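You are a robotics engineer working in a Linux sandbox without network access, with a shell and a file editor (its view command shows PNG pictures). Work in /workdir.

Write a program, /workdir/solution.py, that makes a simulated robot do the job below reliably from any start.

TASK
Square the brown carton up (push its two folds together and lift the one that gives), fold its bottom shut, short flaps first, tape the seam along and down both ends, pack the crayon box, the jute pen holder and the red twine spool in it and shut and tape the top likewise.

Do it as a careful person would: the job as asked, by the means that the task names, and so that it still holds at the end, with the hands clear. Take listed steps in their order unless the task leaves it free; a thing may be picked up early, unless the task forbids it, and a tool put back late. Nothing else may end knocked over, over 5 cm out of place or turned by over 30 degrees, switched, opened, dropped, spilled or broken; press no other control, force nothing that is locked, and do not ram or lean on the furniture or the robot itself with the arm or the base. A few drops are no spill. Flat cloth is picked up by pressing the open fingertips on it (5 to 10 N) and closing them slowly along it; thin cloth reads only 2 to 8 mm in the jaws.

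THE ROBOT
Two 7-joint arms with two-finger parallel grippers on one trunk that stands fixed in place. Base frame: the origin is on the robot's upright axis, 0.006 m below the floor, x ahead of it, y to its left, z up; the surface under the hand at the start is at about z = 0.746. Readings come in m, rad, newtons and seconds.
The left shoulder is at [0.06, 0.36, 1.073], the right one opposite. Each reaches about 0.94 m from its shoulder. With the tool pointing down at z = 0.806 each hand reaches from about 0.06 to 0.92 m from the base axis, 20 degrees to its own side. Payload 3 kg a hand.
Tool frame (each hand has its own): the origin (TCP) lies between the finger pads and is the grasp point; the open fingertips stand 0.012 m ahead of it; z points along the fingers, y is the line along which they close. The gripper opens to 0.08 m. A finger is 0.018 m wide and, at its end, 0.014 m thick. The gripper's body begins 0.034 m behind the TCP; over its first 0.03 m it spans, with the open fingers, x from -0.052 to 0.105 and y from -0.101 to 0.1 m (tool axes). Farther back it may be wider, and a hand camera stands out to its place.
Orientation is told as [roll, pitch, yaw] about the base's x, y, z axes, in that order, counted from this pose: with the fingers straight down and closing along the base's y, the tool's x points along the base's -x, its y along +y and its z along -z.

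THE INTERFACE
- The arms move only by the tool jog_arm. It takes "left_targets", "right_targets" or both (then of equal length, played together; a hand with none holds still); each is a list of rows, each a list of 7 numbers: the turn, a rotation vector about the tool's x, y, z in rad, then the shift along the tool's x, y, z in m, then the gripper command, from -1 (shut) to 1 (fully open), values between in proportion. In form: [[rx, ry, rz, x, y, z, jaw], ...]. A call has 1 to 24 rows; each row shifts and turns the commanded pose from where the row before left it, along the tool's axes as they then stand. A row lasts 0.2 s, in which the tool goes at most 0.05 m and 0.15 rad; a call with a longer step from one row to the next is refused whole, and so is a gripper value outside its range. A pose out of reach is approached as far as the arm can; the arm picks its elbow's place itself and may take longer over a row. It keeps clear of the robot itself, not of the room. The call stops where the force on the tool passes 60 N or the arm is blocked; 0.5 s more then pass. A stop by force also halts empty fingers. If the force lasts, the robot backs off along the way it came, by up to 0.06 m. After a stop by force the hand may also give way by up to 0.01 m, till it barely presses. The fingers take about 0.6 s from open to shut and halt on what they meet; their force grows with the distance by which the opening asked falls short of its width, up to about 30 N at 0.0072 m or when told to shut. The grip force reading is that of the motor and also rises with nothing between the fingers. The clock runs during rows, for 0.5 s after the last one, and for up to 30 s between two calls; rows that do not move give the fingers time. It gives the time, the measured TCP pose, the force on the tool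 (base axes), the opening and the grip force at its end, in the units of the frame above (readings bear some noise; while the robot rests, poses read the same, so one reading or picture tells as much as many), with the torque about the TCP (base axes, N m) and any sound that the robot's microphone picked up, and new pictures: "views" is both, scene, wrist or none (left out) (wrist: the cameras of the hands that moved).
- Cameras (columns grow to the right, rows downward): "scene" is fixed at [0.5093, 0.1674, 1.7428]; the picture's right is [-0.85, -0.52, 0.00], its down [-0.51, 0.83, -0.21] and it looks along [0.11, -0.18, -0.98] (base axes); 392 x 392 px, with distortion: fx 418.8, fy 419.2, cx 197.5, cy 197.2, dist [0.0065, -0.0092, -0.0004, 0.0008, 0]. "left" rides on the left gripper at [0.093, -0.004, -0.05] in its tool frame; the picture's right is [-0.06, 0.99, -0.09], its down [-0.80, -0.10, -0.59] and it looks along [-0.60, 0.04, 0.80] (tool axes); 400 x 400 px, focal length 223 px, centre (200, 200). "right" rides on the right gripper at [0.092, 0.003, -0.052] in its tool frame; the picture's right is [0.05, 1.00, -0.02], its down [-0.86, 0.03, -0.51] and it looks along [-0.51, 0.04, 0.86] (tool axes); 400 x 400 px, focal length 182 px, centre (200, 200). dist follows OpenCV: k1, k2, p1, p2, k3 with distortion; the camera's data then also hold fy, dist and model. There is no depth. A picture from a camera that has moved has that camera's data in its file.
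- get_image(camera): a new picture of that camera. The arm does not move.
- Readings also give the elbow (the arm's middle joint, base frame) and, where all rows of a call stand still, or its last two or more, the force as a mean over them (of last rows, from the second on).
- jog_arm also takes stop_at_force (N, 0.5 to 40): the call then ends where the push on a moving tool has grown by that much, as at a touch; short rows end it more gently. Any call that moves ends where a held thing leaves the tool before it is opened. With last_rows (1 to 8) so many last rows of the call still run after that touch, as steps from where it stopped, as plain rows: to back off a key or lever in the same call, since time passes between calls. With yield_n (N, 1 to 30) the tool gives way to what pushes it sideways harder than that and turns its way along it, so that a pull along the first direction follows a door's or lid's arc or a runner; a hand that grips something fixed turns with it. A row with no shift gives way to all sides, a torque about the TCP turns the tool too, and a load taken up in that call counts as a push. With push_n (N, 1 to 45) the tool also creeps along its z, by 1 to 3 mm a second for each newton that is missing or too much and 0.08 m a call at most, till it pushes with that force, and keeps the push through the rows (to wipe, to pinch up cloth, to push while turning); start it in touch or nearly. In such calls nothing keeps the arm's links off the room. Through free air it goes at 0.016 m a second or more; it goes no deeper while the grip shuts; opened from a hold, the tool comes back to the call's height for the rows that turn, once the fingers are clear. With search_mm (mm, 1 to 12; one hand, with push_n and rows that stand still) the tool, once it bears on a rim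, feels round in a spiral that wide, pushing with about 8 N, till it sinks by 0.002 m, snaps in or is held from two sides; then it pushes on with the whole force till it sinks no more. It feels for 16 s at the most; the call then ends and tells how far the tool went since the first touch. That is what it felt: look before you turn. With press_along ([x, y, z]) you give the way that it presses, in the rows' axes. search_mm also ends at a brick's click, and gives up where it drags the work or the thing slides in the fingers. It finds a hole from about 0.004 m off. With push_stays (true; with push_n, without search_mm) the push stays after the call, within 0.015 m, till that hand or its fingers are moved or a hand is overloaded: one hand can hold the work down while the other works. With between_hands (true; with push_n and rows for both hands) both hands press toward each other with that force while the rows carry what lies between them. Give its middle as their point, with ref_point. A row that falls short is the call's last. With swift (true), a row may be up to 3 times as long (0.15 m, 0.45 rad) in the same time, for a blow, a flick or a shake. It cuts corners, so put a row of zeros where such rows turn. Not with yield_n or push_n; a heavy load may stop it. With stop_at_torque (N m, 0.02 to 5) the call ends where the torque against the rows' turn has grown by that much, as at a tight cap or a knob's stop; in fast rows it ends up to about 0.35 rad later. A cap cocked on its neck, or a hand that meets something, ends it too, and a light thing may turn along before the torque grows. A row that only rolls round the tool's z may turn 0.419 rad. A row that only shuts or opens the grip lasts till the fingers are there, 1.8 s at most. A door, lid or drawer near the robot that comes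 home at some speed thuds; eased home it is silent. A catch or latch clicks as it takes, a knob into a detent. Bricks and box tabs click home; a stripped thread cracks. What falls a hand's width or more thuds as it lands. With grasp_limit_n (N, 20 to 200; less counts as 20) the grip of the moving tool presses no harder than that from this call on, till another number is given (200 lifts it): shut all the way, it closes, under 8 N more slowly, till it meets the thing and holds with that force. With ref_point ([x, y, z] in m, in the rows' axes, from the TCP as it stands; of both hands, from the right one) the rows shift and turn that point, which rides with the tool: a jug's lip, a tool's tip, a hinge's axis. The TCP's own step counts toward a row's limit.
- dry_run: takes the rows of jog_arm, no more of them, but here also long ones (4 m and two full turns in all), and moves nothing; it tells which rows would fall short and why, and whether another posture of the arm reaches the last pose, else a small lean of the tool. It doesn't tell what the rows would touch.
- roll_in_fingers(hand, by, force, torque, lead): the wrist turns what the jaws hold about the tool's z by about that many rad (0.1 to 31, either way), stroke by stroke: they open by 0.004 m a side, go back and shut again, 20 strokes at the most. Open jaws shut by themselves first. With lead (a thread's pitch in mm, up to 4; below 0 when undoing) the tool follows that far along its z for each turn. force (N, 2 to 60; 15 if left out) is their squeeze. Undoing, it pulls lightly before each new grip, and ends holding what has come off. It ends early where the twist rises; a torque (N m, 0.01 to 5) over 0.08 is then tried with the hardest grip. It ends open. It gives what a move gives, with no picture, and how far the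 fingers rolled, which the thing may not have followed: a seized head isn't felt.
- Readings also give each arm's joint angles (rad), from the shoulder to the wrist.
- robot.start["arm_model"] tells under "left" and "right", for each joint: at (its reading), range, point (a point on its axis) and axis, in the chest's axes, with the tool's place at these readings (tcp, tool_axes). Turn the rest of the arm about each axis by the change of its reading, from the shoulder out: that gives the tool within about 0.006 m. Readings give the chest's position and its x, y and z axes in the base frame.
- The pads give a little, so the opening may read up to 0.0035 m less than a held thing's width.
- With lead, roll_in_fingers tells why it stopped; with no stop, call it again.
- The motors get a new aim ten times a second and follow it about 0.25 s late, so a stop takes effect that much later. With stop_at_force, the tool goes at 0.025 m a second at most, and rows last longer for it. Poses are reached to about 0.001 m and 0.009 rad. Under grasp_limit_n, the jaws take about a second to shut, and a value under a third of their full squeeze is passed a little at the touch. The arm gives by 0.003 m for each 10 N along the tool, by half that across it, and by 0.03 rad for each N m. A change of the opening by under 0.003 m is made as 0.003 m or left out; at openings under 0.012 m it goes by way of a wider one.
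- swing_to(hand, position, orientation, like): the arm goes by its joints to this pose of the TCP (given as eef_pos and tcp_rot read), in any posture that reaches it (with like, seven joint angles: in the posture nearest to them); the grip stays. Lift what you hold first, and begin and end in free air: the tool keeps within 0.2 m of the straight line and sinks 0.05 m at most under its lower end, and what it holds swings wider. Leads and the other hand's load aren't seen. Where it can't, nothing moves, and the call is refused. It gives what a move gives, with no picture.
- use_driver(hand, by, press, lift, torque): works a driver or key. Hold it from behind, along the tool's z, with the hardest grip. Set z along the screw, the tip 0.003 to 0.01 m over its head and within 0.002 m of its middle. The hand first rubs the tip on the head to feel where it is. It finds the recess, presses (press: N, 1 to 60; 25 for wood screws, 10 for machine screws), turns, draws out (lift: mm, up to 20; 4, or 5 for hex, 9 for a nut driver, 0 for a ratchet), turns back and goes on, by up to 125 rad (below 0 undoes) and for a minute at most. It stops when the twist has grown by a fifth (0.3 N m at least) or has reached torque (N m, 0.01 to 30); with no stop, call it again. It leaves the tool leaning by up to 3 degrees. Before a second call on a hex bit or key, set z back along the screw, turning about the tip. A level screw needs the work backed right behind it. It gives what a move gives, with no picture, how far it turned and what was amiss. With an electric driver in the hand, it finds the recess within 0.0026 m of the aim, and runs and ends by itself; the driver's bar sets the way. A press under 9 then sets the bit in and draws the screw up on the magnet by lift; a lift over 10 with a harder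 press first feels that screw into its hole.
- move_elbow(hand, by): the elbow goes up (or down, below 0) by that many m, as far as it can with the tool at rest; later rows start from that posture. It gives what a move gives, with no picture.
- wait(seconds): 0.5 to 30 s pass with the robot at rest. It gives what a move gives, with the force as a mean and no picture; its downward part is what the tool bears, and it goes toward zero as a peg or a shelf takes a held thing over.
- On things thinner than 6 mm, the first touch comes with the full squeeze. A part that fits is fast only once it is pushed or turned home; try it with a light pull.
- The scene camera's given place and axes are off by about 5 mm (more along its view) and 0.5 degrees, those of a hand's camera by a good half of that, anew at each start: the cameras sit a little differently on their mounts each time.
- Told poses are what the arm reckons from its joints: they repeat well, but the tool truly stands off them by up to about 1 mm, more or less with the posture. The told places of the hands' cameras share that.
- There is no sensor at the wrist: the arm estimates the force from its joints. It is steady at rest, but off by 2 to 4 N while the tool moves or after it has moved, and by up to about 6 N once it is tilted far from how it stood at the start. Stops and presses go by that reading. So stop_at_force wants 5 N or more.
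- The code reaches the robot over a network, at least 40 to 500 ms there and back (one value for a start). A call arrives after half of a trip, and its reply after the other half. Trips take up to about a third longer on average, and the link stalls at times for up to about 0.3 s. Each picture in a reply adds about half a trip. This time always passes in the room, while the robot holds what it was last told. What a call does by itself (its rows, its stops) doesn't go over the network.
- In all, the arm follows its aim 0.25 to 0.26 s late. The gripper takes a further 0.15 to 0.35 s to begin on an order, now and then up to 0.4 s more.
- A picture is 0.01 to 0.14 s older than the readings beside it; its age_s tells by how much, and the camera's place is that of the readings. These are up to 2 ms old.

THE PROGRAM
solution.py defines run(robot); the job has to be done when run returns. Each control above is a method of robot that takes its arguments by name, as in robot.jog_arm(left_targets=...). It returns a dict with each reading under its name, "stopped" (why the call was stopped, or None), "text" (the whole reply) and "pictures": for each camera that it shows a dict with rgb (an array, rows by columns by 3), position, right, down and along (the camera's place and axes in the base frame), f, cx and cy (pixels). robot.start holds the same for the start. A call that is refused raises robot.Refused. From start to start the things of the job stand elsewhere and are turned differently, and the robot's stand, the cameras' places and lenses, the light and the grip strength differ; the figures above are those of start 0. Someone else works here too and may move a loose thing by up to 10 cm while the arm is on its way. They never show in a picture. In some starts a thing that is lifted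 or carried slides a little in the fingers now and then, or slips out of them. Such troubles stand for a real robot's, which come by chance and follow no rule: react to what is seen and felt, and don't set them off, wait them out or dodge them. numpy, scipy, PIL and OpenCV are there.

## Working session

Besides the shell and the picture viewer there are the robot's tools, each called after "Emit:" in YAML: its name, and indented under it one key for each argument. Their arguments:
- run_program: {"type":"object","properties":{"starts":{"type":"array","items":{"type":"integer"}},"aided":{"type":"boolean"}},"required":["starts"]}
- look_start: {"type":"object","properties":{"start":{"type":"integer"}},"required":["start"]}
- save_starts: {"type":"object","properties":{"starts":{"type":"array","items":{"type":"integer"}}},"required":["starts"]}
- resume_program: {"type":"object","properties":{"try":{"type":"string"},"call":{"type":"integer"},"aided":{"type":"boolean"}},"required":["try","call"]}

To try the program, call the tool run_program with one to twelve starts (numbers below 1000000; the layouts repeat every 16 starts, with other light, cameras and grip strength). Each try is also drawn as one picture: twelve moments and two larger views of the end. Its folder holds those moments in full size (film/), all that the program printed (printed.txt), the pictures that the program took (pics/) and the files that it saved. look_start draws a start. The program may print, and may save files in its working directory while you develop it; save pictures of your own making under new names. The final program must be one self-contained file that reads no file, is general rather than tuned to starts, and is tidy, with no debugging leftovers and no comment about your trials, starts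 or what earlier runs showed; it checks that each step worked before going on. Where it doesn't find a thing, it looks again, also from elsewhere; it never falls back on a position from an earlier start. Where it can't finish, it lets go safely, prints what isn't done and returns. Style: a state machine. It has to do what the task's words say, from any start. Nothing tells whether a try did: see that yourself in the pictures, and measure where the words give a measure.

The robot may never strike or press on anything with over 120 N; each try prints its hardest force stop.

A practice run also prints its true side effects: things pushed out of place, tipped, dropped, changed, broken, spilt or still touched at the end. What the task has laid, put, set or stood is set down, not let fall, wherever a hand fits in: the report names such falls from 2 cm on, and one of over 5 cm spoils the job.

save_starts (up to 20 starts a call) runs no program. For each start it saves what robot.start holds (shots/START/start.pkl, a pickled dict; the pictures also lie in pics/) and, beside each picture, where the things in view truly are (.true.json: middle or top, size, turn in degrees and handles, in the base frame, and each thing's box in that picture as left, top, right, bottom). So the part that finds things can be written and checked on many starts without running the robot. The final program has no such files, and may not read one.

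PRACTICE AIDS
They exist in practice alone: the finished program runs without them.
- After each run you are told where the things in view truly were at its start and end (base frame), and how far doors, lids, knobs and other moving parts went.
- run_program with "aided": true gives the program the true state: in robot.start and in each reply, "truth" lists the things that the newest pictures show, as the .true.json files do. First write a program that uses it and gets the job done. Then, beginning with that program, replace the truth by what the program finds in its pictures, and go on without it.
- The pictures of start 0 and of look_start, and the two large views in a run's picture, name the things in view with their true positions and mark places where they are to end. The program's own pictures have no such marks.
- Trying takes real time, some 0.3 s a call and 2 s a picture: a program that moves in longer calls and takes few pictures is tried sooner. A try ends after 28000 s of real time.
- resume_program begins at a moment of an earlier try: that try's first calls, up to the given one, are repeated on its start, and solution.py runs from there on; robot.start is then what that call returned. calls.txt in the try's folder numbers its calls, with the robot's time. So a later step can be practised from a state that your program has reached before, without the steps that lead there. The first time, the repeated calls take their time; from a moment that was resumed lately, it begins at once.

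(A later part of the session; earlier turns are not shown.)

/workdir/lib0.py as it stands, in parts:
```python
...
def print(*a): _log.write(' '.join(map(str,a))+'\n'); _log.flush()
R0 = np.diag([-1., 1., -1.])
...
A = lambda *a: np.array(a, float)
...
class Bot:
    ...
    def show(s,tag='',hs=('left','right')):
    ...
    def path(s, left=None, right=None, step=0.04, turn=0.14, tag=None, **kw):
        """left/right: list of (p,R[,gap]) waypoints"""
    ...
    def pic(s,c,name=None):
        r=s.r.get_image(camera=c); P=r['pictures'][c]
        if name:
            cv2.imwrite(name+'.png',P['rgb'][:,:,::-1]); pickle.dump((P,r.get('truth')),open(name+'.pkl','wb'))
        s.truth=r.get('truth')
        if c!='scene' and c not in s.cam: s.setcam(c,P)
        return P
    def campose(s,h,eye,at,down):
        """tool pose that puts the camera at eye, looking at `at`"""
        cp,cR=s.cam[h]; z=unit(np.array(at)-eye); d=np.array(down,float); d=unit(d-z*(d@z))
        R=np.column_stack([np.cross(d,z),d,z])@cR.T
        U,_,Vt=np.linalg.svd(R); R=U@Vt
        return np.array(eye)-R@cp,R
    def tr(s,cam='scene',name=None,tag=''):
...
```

View /workdir/v/a.png

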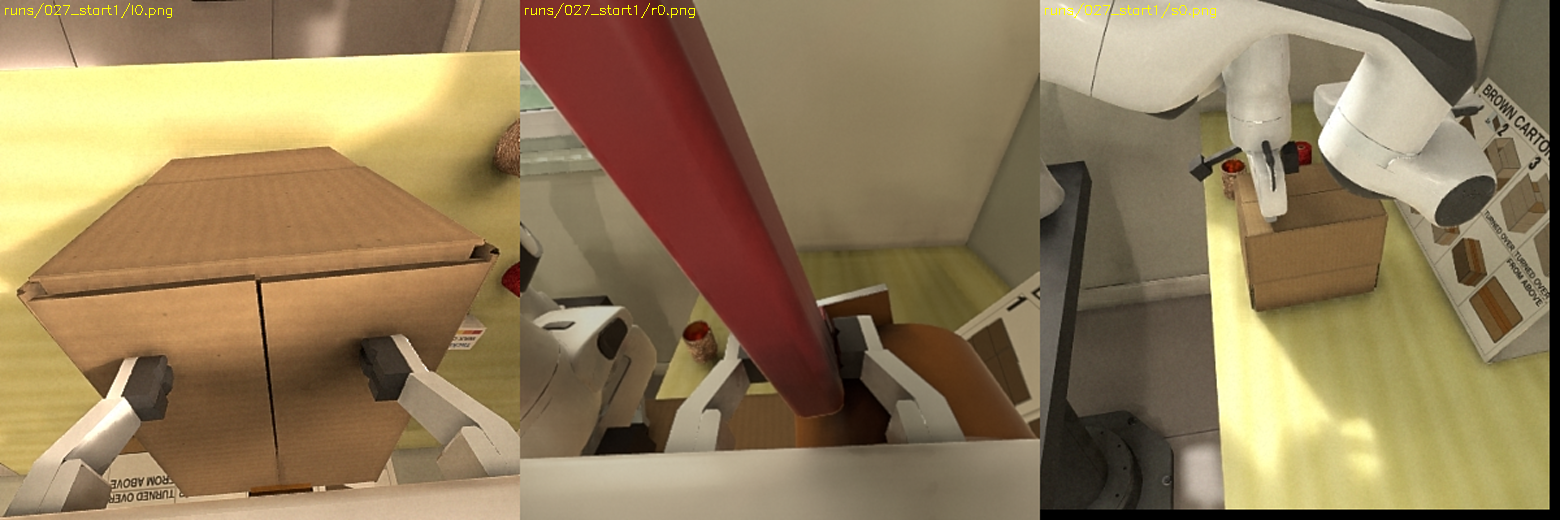

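```bash
cd /workdir && ls && cat lib0.py lib1.py e1.py
```

```text
e1.py
e_long.py
e_long0.py
e_short.py
e_square.py
e_stand.py
e_tape1.py
endv.py
fake.py
geo.py
h0.pkl
h1.pkl
h2.pkl
kin.py
l0.pkl
l0.png
last.sh
lay.py
lib0.py
lib1.py
log.txt
mont.py
montr.py
pics
r0.pkl
r0.png
runs
s0.pkl
s0.png
s1.pkl
s1.png
s2.pkl
s2.png
shots
solution.py
start0
state.pkl
t.py
tr.py
v
import numpy as np, cv2, pickle, time
from scipy.spatial.transform import Rotation as Rot
np.set_printoptions(precision=4, suppress=True, linewidth=160)
_log=open('log.txt','w')
def print(*a): _log.write(' '.join(map(str,a))+'\n'); _log.flush()
R0 = np.diag([-1., 1., -1.])
Z = np.array([0., 0., 1.])
A = lambda *a: np.array(a, float)
I=lambda v:','.join(str(int(round(x))) for x in v)
def unit(v): v=np.asarray(v,float); return v/np.linalg.norm(v)
def rot(axis, deg): return Rot.from_rotvec(unit(axis)*np.radians(deg)).as_matrix()
def frame(z, x):
    z=unit(z); x=np.asarray(x,float); x=unit(x-z*(x@z)); return np.column_stack([x,np.cross(z,x),z])
class Bot:
    def __init__(s, robot):
        s.r=robot; s.last=robot.start
        s.cmd={}; s.jaw={}
        for h in ('left','right'):
            s.cmd[h]=s.pose(h)
            g=s.last[h+'_finger_gap']
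            s.jaw[h]=-1. if s.last[h+'_grasp_force']>15 else float(np.clip(g/0.04-1,-1,1))
        s.cam={}
        for h in ('left','right'):
            c=s.last.get('pictures',{}).get(h)
            if c is not None: s.setcam(h,c)
    def setcam(s,h,c):
        p,R=s.pose(h); s.cam[h]=(R.T@(np.array(c['position'])-p), R.T@np.column_stack([c['right'],c['down'],c['along']]))
    def pose(s,h):
        return np.array(s.last[h+'_eef_pos']), Rot.from_euler('xyz',s.last[h+'_tcp_rot']).as_matrix()@R0
    def force(s,h): return np.array(s.last[h+'_wrist_force'])
    def sync(s,hs=('left','right')):
        for h in hs: s.cmd[h]=s.pose(h)
    def show(s,tag='',hs=('left','right')):
        L=s.last
        o=f"[{tag}] t={L['t']:.0f} {(L['stopped'] or '')[:90]}"
        for h in hs:
            p,R=s.pose(h)
            o+=f" | {h[0]} {I(p*1000)} e={I((p-s.cmd[h][0])*1000)} r={np.degrees(Rot.from_matrix(R@s.cmd[h][1].T).magnitude()):.0f} F={I(L[h+'_wrist_force'])} g={L[h+'_finger_gap']*1000:.0f}"
            if getattr(s,'verbose',0): o+=f" T={L[h+'_wrist_torque']} q={np.round(L[h+'_joint angles'],2)}"
        ex=[l for l in L['text'].split('\n') if not l.startswith(('left','right','t:','chest','stop'))]
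        print(o, ex if ex else '')
    def path(s, left=None, right=None, step=0.04, turn=0.14, tag=None, **kw):
        """left/right: list of (p,R[,gap]) waypoints"""
        W={h:w for h,w in (('left',left),('right',right)) if w}
        n=max(len(w) for w in W.values())
        rows={h:[] for h in W}; poses={h:[] for h in W}; cur={h:s.cmd[h] for h in W}; jaw=dict(s.jaw)
        for i in range(n):
            seg={}; m=1
            for h,w in W.items():
                t=w[min(i,len(w)-1)]
                p=cur[h][0] if t[0] is None else np.array(t[0],float); R=cur[h][1] if t[1] is None else t[1]
                if len(t)>2 and t[2] is not None: jaw[h]=float(np.clip(t[2]/0.04-1,-1,1))
                rv=Rot.from_matrix(cur[h][1].T@R).as_rotvec()
                seg[h]=(cur[h][0],cur[h][1],p-cur[h][0],rv)
                m=max(m,int(np.ceil(np.linalg.norm(p-cur[h][0])/step-1e-6)),int(np.ceil(np.linalg.norm(rv)/turn-1e-6)))
            for h,(p0,R0_,dp,rv) in seg.items():
                for k in range(1,m+1):
                    p=p0+dp*k/m; R=R0_@Rot.from_rotvec(rv*k/m).as_matrix()
                    rows[h].append([*map(float,rv/m),*map(float,cur[h][1].T@(p-cur[h][0])),jaw[h]])
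                    cur[h]=(p,R); poses[h].append((p,R,jaw[h]))
        N=len(next(iter(rows.values())))
        for a in range(0,N,24):
            s.last=s.r.jog_arm(**{h+'_targets':rows[h][a:a+24] for h in W},**kw)
            for h in W:
                p,R,j=poses[h][min(a+24,N)-1]; s.cmd[h]=(p,R); s.jaw[h]=j
            if s.last['stopped']:
                s.show(tag or 'STOP'); s.sync(W); return s.last
        if tag: s.show(tag,getattr(s,'hs',None) or list(W))
        if 'push_n' in kw or 'yield_n' in kw: s.sync(W)
        return s.last
    def go(s,h,p=None,R=None,gap=None,**kw): return s.path(**{h:[(p,R,gap)]},**kw)
    def grip(s,h,gap,**kw): return s.path(**{h:[(None,None,gap)]*3},**kw)
    def pic(s,c,name=None):
        r=s.r.get_image(camera=c); P=r['pictures'][c]
        if name:
            cv2.imwrite(name+'.png',P['rgb'][:,:,::-1]); pickle.dump((P,r.get('truth')),open(name+'.pkl','wb'))
        s.truth=r.get('truth')
        if c!='scene' and c not in s.cam: s.setcam(c,P)
        return P
    def campose(s,h,eye,at,down):
        """tool pose that puts the camera at eye, looking at `at`"""
        cp,cR=s.cam[h]; z=unit(np.array(at)-eye); d=np.array(down,float); d=unit(d-z*(d@z))
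        R=np.column_stack([np.cross(d,z),d,z])@cR.T
        U,_,Vt=np.linalg.svd(R); R=U@Vt
        return np.array(eye)-R@cp,R
    def tr(s,cam='scene',name=None,tag=''):
        if cam: s.pic(cam,name); T=s.truth
        else: T=s.last.get('truth')
        if isinstance(T,dict): T=T['things']
        s.T={t['name'].replace('brown carton ',''):t for t in T}
        o=[]
        for n,t in s.T.items():
            if 'now' in t and abs(t['now'])>0.5 and n not in('back wall',): o.append(''.join(w[0] for w in n.split()[:2]).upper()+f"={t['now']:.0f}")
        o.sort(key=lambda x:x[1]+x[0])
        for n in getattr(s,'names',('brown carton',)):
            t=s.T.get(n)
            if t: o.append(f"{n[-6:]}:{I(1000*np.array(t.get('centre',t.get('top'))))} yaw {t.get('yaw')} tilt {t.get('tilt')}")
        print(' T',tag or name or '',' '.join(o)); return s.T
    def save(s): pickle.dump({k:v for k,v in s.last.items() if k!='pictures'},open('state.pkl','wb'))
def tips(gap,which=(-1,1)):
    return np.array([[x,s*y,0.012] for s in which for x in(-0.009,0.009) for y in(gap/2,gap/2+0.014)])
def touch(R,gap,pt,m,finger=0):
    """TCP so that fingertip `finger` (+-1, 0: both) is over pt and just touches the plane with normal m"""
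    T=tips(gap,(finger,) if finger else (-1,1))@R.T; c=T.mean(0)
    return (pt-c+m*((c-T)@m).max(),R,gap)
Bot.two=lambda b,L,**k: b.path(left=[l[0] for l in L],right=[l[1] for l in L],**k)
X=A(1,0,0); Y=A(0,1,0)
def lean(n,deg,x): k=np.radians(deg); return frame(-Z*np.cos(k)-n*np.sin(k),x)
def box(b):
    T=b.tr(None); t=T['brown carton']; a=np.radians(t['yaw']); u=A(np.cos(a),np.sin(a),0); v=np.cross(Z,u)
    return np.array(t['centre'])+v*0.077,u,v
def _bx(x0,x1,y0,y1,z0,z1,d=0.003):
    g=[np.linspace(a,b,max(2,int((b-a)/d)+1)) for a,b in((x0,x1),(y0,y1),(z0,z1))]; P=np.stack(np.meshgrid(*g,indexing='ij'),-1)
    m=np.ones(P.shape[:3],bool); m[1:-1,1:-1,1:-1]=False; return P[m]
def _cyl(r,z0,z1): return np.array([[r*np.cos(a),r*np.sin(a),z] for a in np.arange(0,6.28,0.1) for z in np.arange(z0,z1,0.004)])
_H={'palm':np.vstack([_bx(-.02,.02,-.101,.101,-.07,-.034),_bx(-.022,.022,-.1,.1,-.105,-.07),_cyl(.032,-.112,-.05)]),'block':_bx(-.055,-.025,-.016,.016,-.079,-.043),
 'cam':_bx(-.0135,.0135,-.017,.017,-.0135,.0135)@rot(Y,-34).T+A(.09,0,-.064),'rod':np.linspace([.027,0,-.089],[.078,0,-.068],20),'wrist':np.vstack([_cyl(.045,-.27,-.11),_bx(-.02,.02,.04,.095,-.145,-.112)])}
def handpts(gap):
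    H=dict(_H)
    for s in(-1,1):
        f=np.vstack([_bx(-.009,.009,gap/2,gap/2+.014,-.007,.012),_bx(-.01,.01,gap/2+.012,gap/2+.027,-.034,-.022)]); H['f+' if s>0 else 'f-']=f*A(1,s,1)
    return H
def panels(c,u,v,w,ang,low=(0,0,0,0)):
    """c centre of walls, w up; ang: flaps at +w end (-u,+u,-v,+v)"""
    P={}
    for i,(n,a,e,h,hl) in enumerate(((-u,v,.112,.049,.072),(u,v,.112,.049,.072),(-v,u,.077,.053,.11),(v,u,.077,.053,.11))):
        nm='-+'[i%2]+'uv'[i//2]; P['W'+nm]=(c+n*e,np.column_stack([a,w,n]),A(hl+.002,h,.002))
        for s,an in((1,ang),(-1,low)):
            t=np.radians(an[i]); d=s*w*np.cos(t)-n*np.sin(t); P[('F' if s>0 else 'f')+nm]=(c+n*e+s*w*h+d*.038,np.column_stack([a,d,np.cross(a,d)]),A(hl,.038,.002))
    return P
def clash(W,P,thr=0.006,zt=None):
    p,R,gap=W; o=[]
    for n,q in handpts(gap).items():
        q=p+q@R.T
        for m,(c,Rp,h) in P.items():
            e=np.abs((q-c)@Rp)-h; d=(np.linalg.norm(np.maximum(e,0),axis=1)+np.minimum(e.max(1),0)).min()
            if d<thr: o.append(f'{n}/{m}:{d*1000:.0f}')
        if zt and q[:,2].min()-zt<thr: o.append(f'{n}/table:{(q[:,2].min()-zt)*1000:.0f}')
    return ' '.join(o)
ROLL=A(-0.184,-0.036,0)
def gunpose(pt,psi,u=X):
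    t=np.radians(psi); R=frame(np.cross(Z,u),Z*np.cos(t)-u*np.sin(t)); return (pt-R@ROLL,R)
def run(robot):
    b=Bot(robot); zt=0.747; b.names=('red tape gun',); b.verbose=0
    c=A(0.603,0.027,0.931); b.show('start',['right'])
    def G(*L,**k):
        b.path(right=[gunpose(c+A(x,0,z),p) for x,z,p in L],tag=str(L[-1]),**k); print('      tq',b.last['right_wrist_torque'],b.last['right_grasp_force'])
    G((0.124,0.0,-20),(0.124,0.016,-20),step=0.004)
    G((0.10,0.018,-20),step=0.004)
    G((0.10,0.018,10),step=0.01)
    G((0.10,0.009,10),step=0.003)
    G((0.08,0.009,10),step=0.004)
    G((0.06,0.009,10),step=0.004); b.tr(None)
    G((0.04,0.009,5),step=0.004); b.tr(None)
    b.save()
    b.path(left=[(b.cmd['left'][0]+Z*0.06,None)],step=0.01); b.names=('brown carton',); b.tr(None)
    b.path(left=[(A(0.5,0.22,1.05),R0),b.campose('left',c+A(0.0,0.2,0.12),c+A(0.05,0,0.02),-Z)],tag='look')
    b.pic('left','l0'); b.tr(None)
```

```bash
cd /workdir && cat e_stand.py e_short.py e_long.py e_tape1.py; cat last.sh; ls runs | tail -5
```

```text
def square(b,C,u):
    v=np.cross(Z,u); P=lambda U,V,H: C+u*U+v*V+Z*H
    def WL(deg,U,H):
        t=np.radians(deg); R=frame(-Z*np.cos(t)+u*np.sin(t), -u)
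        return (P(U,0,H)-R@A(-0.009,0,0.012),R,0.04)
    k=np.radians(4.5); RR=frame(-Z*np.cos(k)-u*np.sin(k),-v)
    def WR(U,H): return (P(U,0,H)-RR@A(0,-0.04,0.012),RR,0.08)
    def right(ang,d,press=0,sh=0):
        t=np.radians(ang); U=0.11+0.15*np.cos(t)+0.0035*np.sin(t); H=0.008+0.15*(np.sin(t)-0.035)
        return WR(U-d+sh,H-press)
    def left(ang,d,tl,sh=0):
        t=np.radians(ang); k=np.radians(tl); hl=0.001+0.018*np.sin(k)
        blk=A(0.043*np.cos(k)-0.055*np.sin(k), hl+0.043*np.sin(k)+0.055*np.cos(k))
        blk=A(0.046*np.cos(k)-0.055*np.sin(k), hl+0.046*np.sin(k)+0.055*np.cos(k))
        ul=min(-0.0035*np.sin(t), (blk[1]-0.0035)/np.tan(t)-0.0035/np.sin(t)-blk[0])
        return WL(tl,-0.11+ul+d+sh,hl)
    b.path(left=[WL(0,-0.13,0.2),WL(0,-0.118,0.02),WL(0,-0.118,0.001)],right=[WR(0.275,0.2),WR(0.268,0.02),WR(0.268,0.008)],tag='above')
    for seq in ([(2,0.01,0,0),(4,0.014,0,0),(7,0.016,0,0),(10,0.012,0,0)],[(15,0.008,0,0),(20,0.006,0,0),(30,0.005,0,0),(40,0.004,0,0)],[(50,.003,0,0),(60,.003,5,0.0),(70,.003,10,0.0),(80,.003,15,0.0)],[(90,.003,20,0)],[(97,.003,22,0.003)]):
        S=lambda a:0.04*min(1,1-np.cos(np.radians(a)))
        b.path(left=[left(a,d,tl,S(a)) for a,d,tl,pr in seq],right=[right(a,d,pr,S(a)) for a,d,tl,pr in seq],step=0.005,tag=f'a{seq[-1][0]}');b.tr(None)
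    C=C+u*0.04
    b.path(left=[WL(20,-0.19,0.04),WL(0,-0.25,0.15),WL(0,-0.30,0.25)],tag='off');b.tr(None)
    b.path(right=[right(a,0,0.004) for a in (90,100,110,120,127,133)],step=0.01,tag='over');b.tr(None)
    b.path(right=[right(a,0,0.004) for a in (127,120,110,100,90)],step=0.01,tag='back');b.tr(None)
    b.path(right=[right(90,-0.005,-0.03)],step=0.01,tag='up');b.tr(None)
def press(pt,n,lean,deg,gap):
    t=np.radians(deg); R=frame(-n*np.cos(t)-lean*np.sin(t),lean)
    return (pt-R@A(0.009*np.sign(deg),0,0.012),R,gap)
def sq(c,ax,half,lean,deg=25,gap=0.03): return press(c-ax*half,-ax,lean,deg,gap),press(c+ax*half,ax,lean,deg,gap)
def run(robot):
    b=Bot(robot); b.verbose=0
    def two(L,**k): return b.path(left=[l[0] for l in L],right=[l[1] for l in L],**k)
    zt=0.747; C=A(0.614,0.016,zt); a=np.radians(-86); u=A(np.cos(a),np.sin(a),0); v=np.cross(Z,u)
    Rn=frame(-Z,-v)
    Ri=frame(-Z,-u)
    b.path(right=[(C+u*0.28+Z*0.12,Ri,0.05),(C+u*0.28+Z*0.014,Ri)])
    b.path(right=[(C+u*0.229+Z*0.014,Ri),(C+u*0.24+Z*0.014,Ri),(C+u*0.24+Z*0.1,Ri)],step=0.01,tag='slid');T=b.tr(None); C[:2]=T['brown carton']['centre'][:2]; a=np.radians(T['brown carton']['yaw']); u=A(np.cos(a),np.sin(a),0); v=np.cross(Z,u)
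    square(b,C,u); C=C+u*0.04
    c=C+Z*0.118
    ln=lambda d: -v*np.cos(np.radians(d))+Z*np.sin(np.radians(d))
    Rn=frame(-Z,-v)
    two([((c+Z*0.12-u*0.22,Rn),(c+Z*0.12+u*0.22,Rn))],tag='n')
    two([sq(c+Z*0.06,u,0.16,ln(0),0),sq(c,u,0.13,ln(0),0)],tag='pre2')
    two([sq(c,u,0.109,ln(0),0)],step=0.005,tag='sq');b.tr(name='s0')
    c3=C+Z*0.128
    two([sq(c+Z*0.08,u,0.109,ln(0),0)]+[sq(c+Z*0.08,u,0.109,ln(d),0) for d in range(10,91,10)]+[sq(c3+Z*0.01,u,0.109,ln(90),0)],step=0.02,turn=0.1,tag='turned');b.tr(None)
    two([sq(c3,u,0.109,ln(90),0),sq(c3,u,0.13,ln(90),0)],step=0.004,tag='down');T=b.tr(name='s1')
    for n,t in T.items():
        if 'now' in t: print(n,t['centre'],t['pivot'],t['axis'])
    b.save()
def run(robot):
    b=Bot(robot)
    zt=0.747; c=A(0.564,0.010,0.925); a=np.radians(-91); u=A(np.cos(a),np.sin(a),0); v=np.cross(Z,u)
    def short(s,th,r,al,off=0,ga=22,gap=0.06,vo=-0.004):
        n=s*u; t=np.radians(th)
        R=rot(np.cross(Z,n),al)@rot(Z,s*ga)@frame(-Z,-v)
        d=Z*np.cos(t)-n*np.sin(t); m=n*np.cos(t)+Z*np.sin(t)
        return touch(R,gap,c+n*0.112+v*vo+d*r+m*(0.002+off),m,s)
    S=lambda *a,**k:(short(-1,*a,**k),short(1,*a,**k))
    b.two([((b.cmd['left'][0]-u*0.03+Z*0.1,None),(b.cmd['right'][0]+u*0.03+Z*0.1,None)),S(0,0.07,45,0.04),S(0,0.055,40,0.01)],tag='pre');b.tr(None)
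    b.two([S(0,0.055,40),S(15,0.054,40),S(30,0.052,38),S(45,0.05,35),S(60,0.046,32),S(75,0.042,28),S(90,0.036,20)],step=0.006,tag='90');b.tr(None)
    b.two([S(105,0.032,20),S(120,0.03,20)],step=0.006,tag='120');b.tr(None)
    b.two([S(105,0.032,20),S(90,0.036,20),S(75,0.042,28),S(60,0.046,32),S(45,0.05,35)],step=0.006,tag='45');b.tr(None)
    b.two([S(60,0.046,32),S(75,0.042,28),S(90,0.036,20),S(105,0.032,20),S(120,0.03,20),S(135,0.03,20)],step=0.006,tag='135');b.tr(None)
    for th in (145,155,165):
        b.two([S(th,0.03,12)],step=0.003,tag=str(th));b.tr(None)
    b.two([S(135,0.03,20),S(105,0.03,18),S(90,0.036,20),S(75,0.042,28),S(60,0.046,32),S(45,0.05,35)],step=0.006,tag='45');b.tr(None)
    b.two([S(90,0.03,25,0.12)],tag='up');b.tr(name='s2')
    b.save()
def run(robot):
    b=Bot(robot); zt=0.747
    b.two([((A(0.55,0.33,1.1),R0),(A(0.5,-0.2,1.1),R0))],tag='up')
    c,u,v=box(b); c[2]=0.929
    R=frame(-Z,-u); g=c-v*0.077+Z*0.06
    b.path(right=[(g+Z*0.08,R,0.05),(g,R)]); b.grip('right',0,tag='pinch')
    c2=A(0.60,0.03,0.929); ang=-np.degrees(np.arctan2(u[1],u[0]))
    b.path(right=[(c+(c2-c)*f+rot(Z,ang*f)@(g-c),rot(Z,ang*f)@R) for f in np.linspace(0.1,1,10)],turn=0.1,tag='yawed')
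    b.grip('right',0.05); b.go('right',b.cmd['right'][0]+Z*0.08)
    c,u,v=box(b); c[2]=0.929
    def long(s,th,r,al,off=0,gap=0.06):
        n=s*v; t=np.radians(th); R=lean(n,al,n)
        d=Z*np.cos(t)-n*np.sin(t); m=n*np.cos(t)+Z*np.sin(t)
        return touch(R,gap,c+n*0.077+d*r+m*(0.002+off),m)
    S=lambda *a,**k:(long(1,*a,**k),long(-1,*a,**k))
    b.two([S(0,0.14,35,0.04),S(0,0.055,35,0.02)],tag='pre');b.tr(None)
    for th in (15,30,45,60,75,90,96):
        r=b.two([S(th,0.055-0.015*th/90,35)],step=0.004,tag=str(th));b.tr(None)
        if r['stopped'] or np.linalg.norm(b.force('left'))>30: break
    b.pic('scene','s0')
    b.two([S(th,0.055-0.015*th/90,35) for th in (75,60,45,30)]+[S(0,0.14,35,0.04)],step=0.01,tag='off');b.tr(None)
    b.save()
def run(robot):
    b=Bot(robot); zt=0.747; b.names=('brown carton','red tape gun')
    c=A(0.603,0.027,0.931)
    a=np.radians(-38); gx=A(np.cos(a),np.sin(a),0); gy=np.cross(Z,gx)
    G=A(0.602,-0.341,0.776)-0.0925*gx-0.0175*gy+gx*0.052; R=frame(-Z,-gx)
    b.path(left=[(A(0.55,0.2,1.1),R0,0.08)],right=[(G+Z*0.25,R0,0.06),(G+Z*0.15,R,0.06),(G,R)],tag='at')
    b.grip('right',0,tag='grip'); b.go('right',G+Z*0.05,step=0.01); b.go('right',G+Z*0.3)
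    b.verbose=1
    b.path(right=[gunpose(A(0.62,-0.25,1.0),0),gunpose(A(0.75,0.027,1.0),-10)],tag='turn')
    b.verbose=0
    h=c-X*0.07
    b.path(left=[(h+Z*0.12,R0),(h+Z*0.06,R0)]); b.go('left',h+Z*0.004,step=0.006,tag='hold'); b.tr(None)
    b.hs=('left','right')
    b.path(right=[gunpose(c+A(0.14,0,-0.055),-20)],tag='far')
    b.save()
    b.path(right=[gunpose(c+A(0.118,0,-0.055),-20)],step=0.004,tag='press'); b.tr(None)
    b.path(right=[gunpose(c+A(0.118,0,-0.005),-20)],step=0.006,tag='up'); b.tr(None)
    b.path(right=[gunpose(c+A(0.114,0,0.004),-15),gunpose(c+A(0.10,0,0.007),-5)],step=0.004,tag='edge'); b.tr(None)
    b.path(right=[gunpose(c+A(0.06,0,0.007),0)],step=0.006,tag='top'); b.tr(None)
    b.pic('left','l0'); b.pic('right','r0'); T=b.tr('scene','s0'); print(list(T))
ls -d /workdir/runs/*|sort -V|tail -1
024_start1
025_start1
026_start1
027_start1
028_start1
```

```bash
cd /workdir && cat runs/028_start1/log.txt; tail -12 runs/028_start1/calls.txt | cut -c1-200; cat runs/027_start1/log.txt
cat > e1.py <<'E'
def run(robot):
    b=Bot(robot); zt=0.747; b.names=('brown carton','red tape gun',); b.verbose=0
    c=A(0.603,0.027,0.931); b.show('start'); b.pic('left')
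    b.path(left=[(A(0.5,0.22,1.05),R0),b.campose('left',c+A(0.05,0.2,0.10),c+A(0.06,0,0.02),-Z)],tag='look')
    b.pic('left','l0'); T=b.tr(None); print(T)
E
cat lib0.py lib1.py e1.py > solution.py
```

```text
[start] t=143  | r 818,27,1085 e=0,0,0 r=0 F=4,0,-8 g=22 ['heard: rip, rip']
[(0.124, 0.016, -20)] t=145  | r 824,27,1107 e=0,0,0 r=2 F=0,-1,-7 g=22 
      tq [0.38, -0.13, -0.16] 34.2
[(0.1, 0.018, -20)] t=148  | r 800,28,1110 e=0,1,0 r=2 F=2,0,-7 g=22 
      tq [0.52, -0.21, 0.14] 34.2
[(0.1, 0.018, 10)] t=150  | r 707,27,1139 e=1,0,2 r=1 F=1,1,-8 g=22 
      tq [0.44, 0.02, 0.03] 34.3
[(0.1, 0.009, 10)] t=152  | r 706,28,1130 e=0,1,3 r=1 F=0,0,-6 g=22 
      tq [0.34, -0.01, -0.03] 34.3
[(0.08, 0.009, 10)] t=154  | r 687,27,1130 e=0,0,3 r=1 F=0,-1,-7 g=22 
      tq [0.46, -0.08, 0.01] 33.8
[(0.06, 0.009, 10)] t=155  | r 667,27,1132 e=1,0,4 r=1 F=1,-2,-7 g=22 
      tq [0.4, 0.03, -0.04] 34.4
 T  BB=90 FB=90 LB=90 FT=1 LW=89 pe gun:690,29,1093 yaw 4.0 tilt 91
[(0.04, 0.009, 5)] t=156  | r 663,28,1131 e=0,1,4 r=1 F=0,-2,-7 g=22 
      tq [0.49, -0.02, 0.03] 34.3
 T  BB=90 FB=90 LB=90 FT=1 LW=89 pe gun:683,30,1090 yaw 6.0 tilt 90
 T  BB=88 FB=88 LB=90 FT=1 LW=89 carton:602,-50,876 yaw 0.0 tilt 90
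54 137.3 s jog_arm
55 138.8 s jog_arm
56 140.8 s jog_arm
57 143.3 s jog_arm
58 145.4 s jog_arm
59 147.6 s jog_arm
60 150.4 s jog_arm
61 151.7 s jog_arm
62 153.5 s jog_arm
63 155.2 s jog_arm
64 156.1 s jog_arm
65 158.1 s jog_arm
[at] t=121  | l 550,200,1100 e=0,0,0 r=0 F=1,-1,0 g=80 | r 559,-332,778 e=0,-2,1 r=0 F=-1,-2,0 g=60 
[grip] t=123  | r 559,-332,778 e=0,-2,2 r=0 F=-1,0,-1 g=22 
[turn] t=132  | r 818,28,1174 e=0,1,0 r=0 F=0,-2,-8 g=22 T=[0.46, -0.13, -0.17] q=[-2.54 -1.04  2.37  0.88  2.22  1.55  1.59] 
[hold] t=137  | l 534,26,943 e=1,-1,8 r=0 F=-2,1,19 g=79 
 T  BB=90 FB=90 LB=90 RB=90 FT=1 LW=89 RW=89 carton:602,-50,876 yaw 0.0 tilt 90 pe gun:827,29,1130 yaw -180.0 tilt 90
[far] t=139  | l 534,26,943 e=1,-1,8 r=0 F=-1,0,18 g=79 | r 839,28,1036 e=-1,1,-1 r=0 F=0,-2,-6 g=22 
[press] t=141  | l 534,26,943 e=1,-1,8 r=0 F=-2,1,19 g=79 | r 818,27,1036 e=0,0,0 r=1 F=5,0,-7 g=22 
 T  BB=90 FB=90 LB=90 RB=90 FT=1 LW=89 RW=89 carton:602,-50,876 yaw 0.0 tilt 90 pe gun:821,29,991 yaw -180.0 tilt 90
[up] t=143  | l 534,26,943 e=1,-1,8 r=0 F=-2,1,19 g=79 | r 818,27,1086 e=0,0,-1 r=1 F=4,0,-8 g=22 ['heard: rip, rip']
 T  BB=90 FB=90 LB=90 RB=90 FT=1 LW=89 RW=89 carton:602,-50,876 yaw 0.0 tilt 90 pe gun:821,29,1040 yaw -180.0 tilt 90
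[edge] t=148  | l 534,26,943 e=1,-1,8 r=0 F=-2,2,19 g=79 | r 756,27,1120 e=1,0,2 r=2 F=7,0,-4 g=23 ['heard: rip']
 T  BB=90 FB=90 LB=90 RB=90 FT=1 LW=89 RW=89 carton:602,-50,876 yaw 0.0 tilt 90 pe gun:772,28,1078 yaw -167.0 tilt 90
[top] t=150  | l 534,26,943 e=1,-1,8 r=0 F=-2,1,19 g=79 | r 701,27,1124 e=2,0,2 r=2 F=9,0,-2 g=27 
 T  BB=90 FB=90 LB=90 RB=90 FT=1 LW=89 RW=89 carton:602,-50,876 yaw 0.0 tilt 90 pe gun:729,28,1087 yaw 0.0 tilt 90
 T s0 BB=90 FB=90 LB=90 RB=90 FT=1 LW=89 RW=89 carton:602,-50,876 yaw 0.0 tilt 90 pe gun:729,28,1087 yaw 0.0 tilt 90
['brown carton', 'crayon box', 'inside', 'jute pen holder', 'red twine spool', 'left bottom flap', 'red tape gun', 'front bottom flap', 'left wall', 'back bottom flap', 'back wall', 'right bottom flap', 'left top flap', 'front top flap', 'right wall', 'right top flap']
```

Emit:
resume_program:
  try: "028_start1"
  call: 65
  aided: true

```text
start 1: the program ran to its end; ended at 164 s after 3 calls; force stops 0; side effects: tape gun is still touched; picture: runs/029_start1/film.png
truly, at the start (base frame, m): brown carton middle [0.614, 0.016, 0.749], turned -86.0 degrees; crayon box middle [0.757, 0.284, 0.76], turned -97.0 degrees; brown carton inside top [0.567, 0.013, 0.825], turned -86.0 degrees; jute pen holder middle [0.503, 0.285, 0.783], turned 88.0 degrees; red twine spool middle [0.667, 0.366, 0.768], turned -141.0 degrees; brown carton back bottom flap middle [0.534, -0.14, 0.758], turned to 0.0 degrees (shut 90.0, open 0.0); brown carton front bottom flap middle [0.523, 0.01, 0.749], turned to 0.0 degrees (shut 90.0, open 0.0); brown carton left bottom flap middle [0.524, 0.045, 0.755], turned to 0.0 degrees (shut 90.0, open 0.0); brown carton right bottom flap middle [0.54, -0.174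, 0.751], turned to -0.0 degrees (shut 90.0, open 0.0); brown carton back wall middle [0.625, -0.133, 0.758], turned to 178.0 degrees (shut 90.0, open 0.0); brown carton left wall middle [0.611, 0.051, 0.755], turned to 2.0 degrees (shut 90.0, open 0.0); brown carton right wall middle [0.627, -0.168, 0.751], turned to 2.0 degrees (shut 90.0, open 0.0); brown carton back top flap middle [0.716, -0.127, 0.758], turned to 0.0 degrees (shut 90.0, open 0.0); brown carton front top flap middle [0.705, 0.023, 0.749], turned to 0.0 degrees (shut 90.0, open 0.0); brown carton left top flap middle [0.699, 0.058, 0.755], turned to 0.0 degrees (shut 90.0, open 0.0); brown carton right top flap middle [0.714, -0.162, 0.751], turned to -0.0 degrees (shut 90.0, open 0.0)
truly, at the end (base frame, m): brown carton middle [0.602, -0.05, 0.876], turned 0.0 degrees; brown carton inside top [0.602, 0.027, 0.923], turned 0.0 degrees; jute pen holder middle [0.503, 0.285, 0.783], turned 88.0 degrees; red tape gun middle [0.683, 0.029, 1.09], turned 6.0 degrees; brown carton back wall middle [0.603, 0.104, 0.876], turned to 90.7 degrees (shut 90.0, open 0.0); brown carton back bottom flap middle [0.603, 0.066, 0.931], turned to 87.9 degrees (shut 90.0, open 0.0); brown carton right bottom flap middle [0.676, 0.028, 0.926], turned to 89.6 degrees (shut 90.0, open 0.0); brown carton right wall middle [0.714, 0.028, 0.876], turned to 89.3 degrees (shut 90.0, open 0.0); brown carton front bottom flap middle [0.602, -0.012, 0.931], turned to 87.7 degrees (shut 90.0, open 0.0); brown carton back top flap middle [0.603, 0.104, 0.785], turned to 0.4 degrees (shut 90.0, open 0.0); brown carton left bottom flap middle [0.529, 0.026, 0.926], turned to 89.6 degrees (shut 90.0, open 0.0); brown carton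 right top flap middle [0.714, 0.028, 0.789], turned to -0.0 degrees (shut 90.0, open 0.0); brown carton left wall middle [0.491, 0.027, 0.876], turned to 89.3 degrees (shut 90.0, open 0.0); brown carton left top flap middle [0.491, 0.027, 0.789], turned to 0.0 degrees (shut 90.0, open 0.0); brown carton front top flap middle [0.602, -0.049, 0.785], turned to 1.0 degrees (shut 90.0, open 0.0); carton leaflet middle [0.928, -0.021, 0.88], turned -90.0 degrees
truly, parts that move: brown carton back bottom flap turns from 90 (shut) to 0 (open) degrees: 0 at the start, 0 to 90.3 on the way, 87.9 at the end; brown carton front bottom flap turns from 90 (shut) to 0 (open) degrees: 0 at the start, 0 to 90.3 on the way, 87.7 at the end; brown carton left bottom flap turns from 90 (shut) to 0 (open) degrees: 0 at the start, 0 to 90 on the way, 89.6 at the end; brown carton right bottom flap turns from 90 (shut) to 0 (open) degrees: -0 at the start, -0 to 90 on the way, 89.6 at the end; brown carton back wall turns from 90 (shut) to 0 (open) degrees: 178 at the start, 90.6 to 178 on the way, 90.7 at the end; brown carton left wall turns from 90 (shut) to 0 (open) degrees: 2 at the start, 2 to 89.3 on the way, 89.3 at the end; brown carton right wall turns from 90 (shut) to 0 (open) degrees: 2 at the start, 2 to 89.3 on the way, 89.3 at the end; brown carton back top flap turns from 90 (shut) to 0 (open) degrees: 0 at the start, 0 to 0.4 on the way, 0.4 at the end
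```

```bash
cd /workdir && cat runs/029_start1/log.txt | cut -c1-600 | head -4; cat mont.py; python3 mont.py v/a.png 1 2.5 runs/029_start1/l0.png
```

```text
[start] t=158  | l 533,28,995 e=0,0,0 r=0 F=0,-1,-1 g=80 | r 664,28,1130 e=0,0,0 r=0 F=-1,-1,-4 g=22 ['heard: snap, rip']
[look] t=164  | l 655,161,952 e=1,0,-1 r=0 F=1,0,3 g=80 
 T  BB=88 FB=88 LB=90 RB=90 FT=1 LW=89 RW=89 carton:602,-50,876 yaw 0.0 tilt 90 pe gun:683,29,1090 yaw 6.0 tilt 90
{'brown carton': {'name': 'brown carton', 'centre': [0.602, -0.05, 0.876], 'size': [0.22, 0.106, 0.004], 'yaw': 0.0, 'tilt': 90, 'foot_top_z': [0.823, 0.929]}, 'crayon box': {'name': 'crayon box', 'centre': [0.757, 0.284, 0.76], 'size': [0.093, 0.046, 0.026], 'yaw': -97.0, 'tilt': 0, 'foot_top_z': [0.747, 0.773]}, 'inside': {'name': 'brown carton inside', 'top': [0.602, 0.027, 0.923], 'size': [0.208, 0.138], 'yaw': 0.0}, 'jute pen holder': {'name': 'jute pen holder', 'centre': [0.503, 0.285, 0.783], 'size': [0.056, 0.054, 0.072], 'yaw': 88.0, 'tilt': 0, 'foot_top_z': [0.747, 0.819]}, 'red twin
import sys, cv2, numpy as np
def mont(files, out, cols=3, scale=1.0, labels=None):
    ims=[cv2.imread(f) if isinstance(f,str) else f for f in files]
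    h=max(i.shape[0] for i in ims); w=max(i.shape[1] for i in ims)
    rows=(len(ims)+cols-1)//cols
    M=np.zeros((rows*h,cols*w,3),np.uint8)
    for k,i in enumerate(ims):
        r,c=divmod(k,cols); M[r*h:r*h+i.shape[0],c*w:c*w+i.shape[1]]=i
    if scale!=1: M=cv2.resize(M,None,fx=scale,fy=scale,interpolation=cv2.INTER_CUBIC if scale>1 else cv2.INTER_AREA)
    if labels:
        for k,l in enumerate(labels):
            r,c=divmod(k,cols); cv2.putText(M,str(l),(int(c*w*scale)+3,int(r*h*scale)+14),0,0.45,(0,255,255),1)
    cv2.imwrite(out,M)
if __name__=='__main__':
    fs=sys.argv[4:]
    mont(fs,sys.argv[1],int(sys.argv[2]),float(sys.argv[3]),['/'.join(f.split('/')[-3:]) for f in fs] if len(fs)>1 else None)
```

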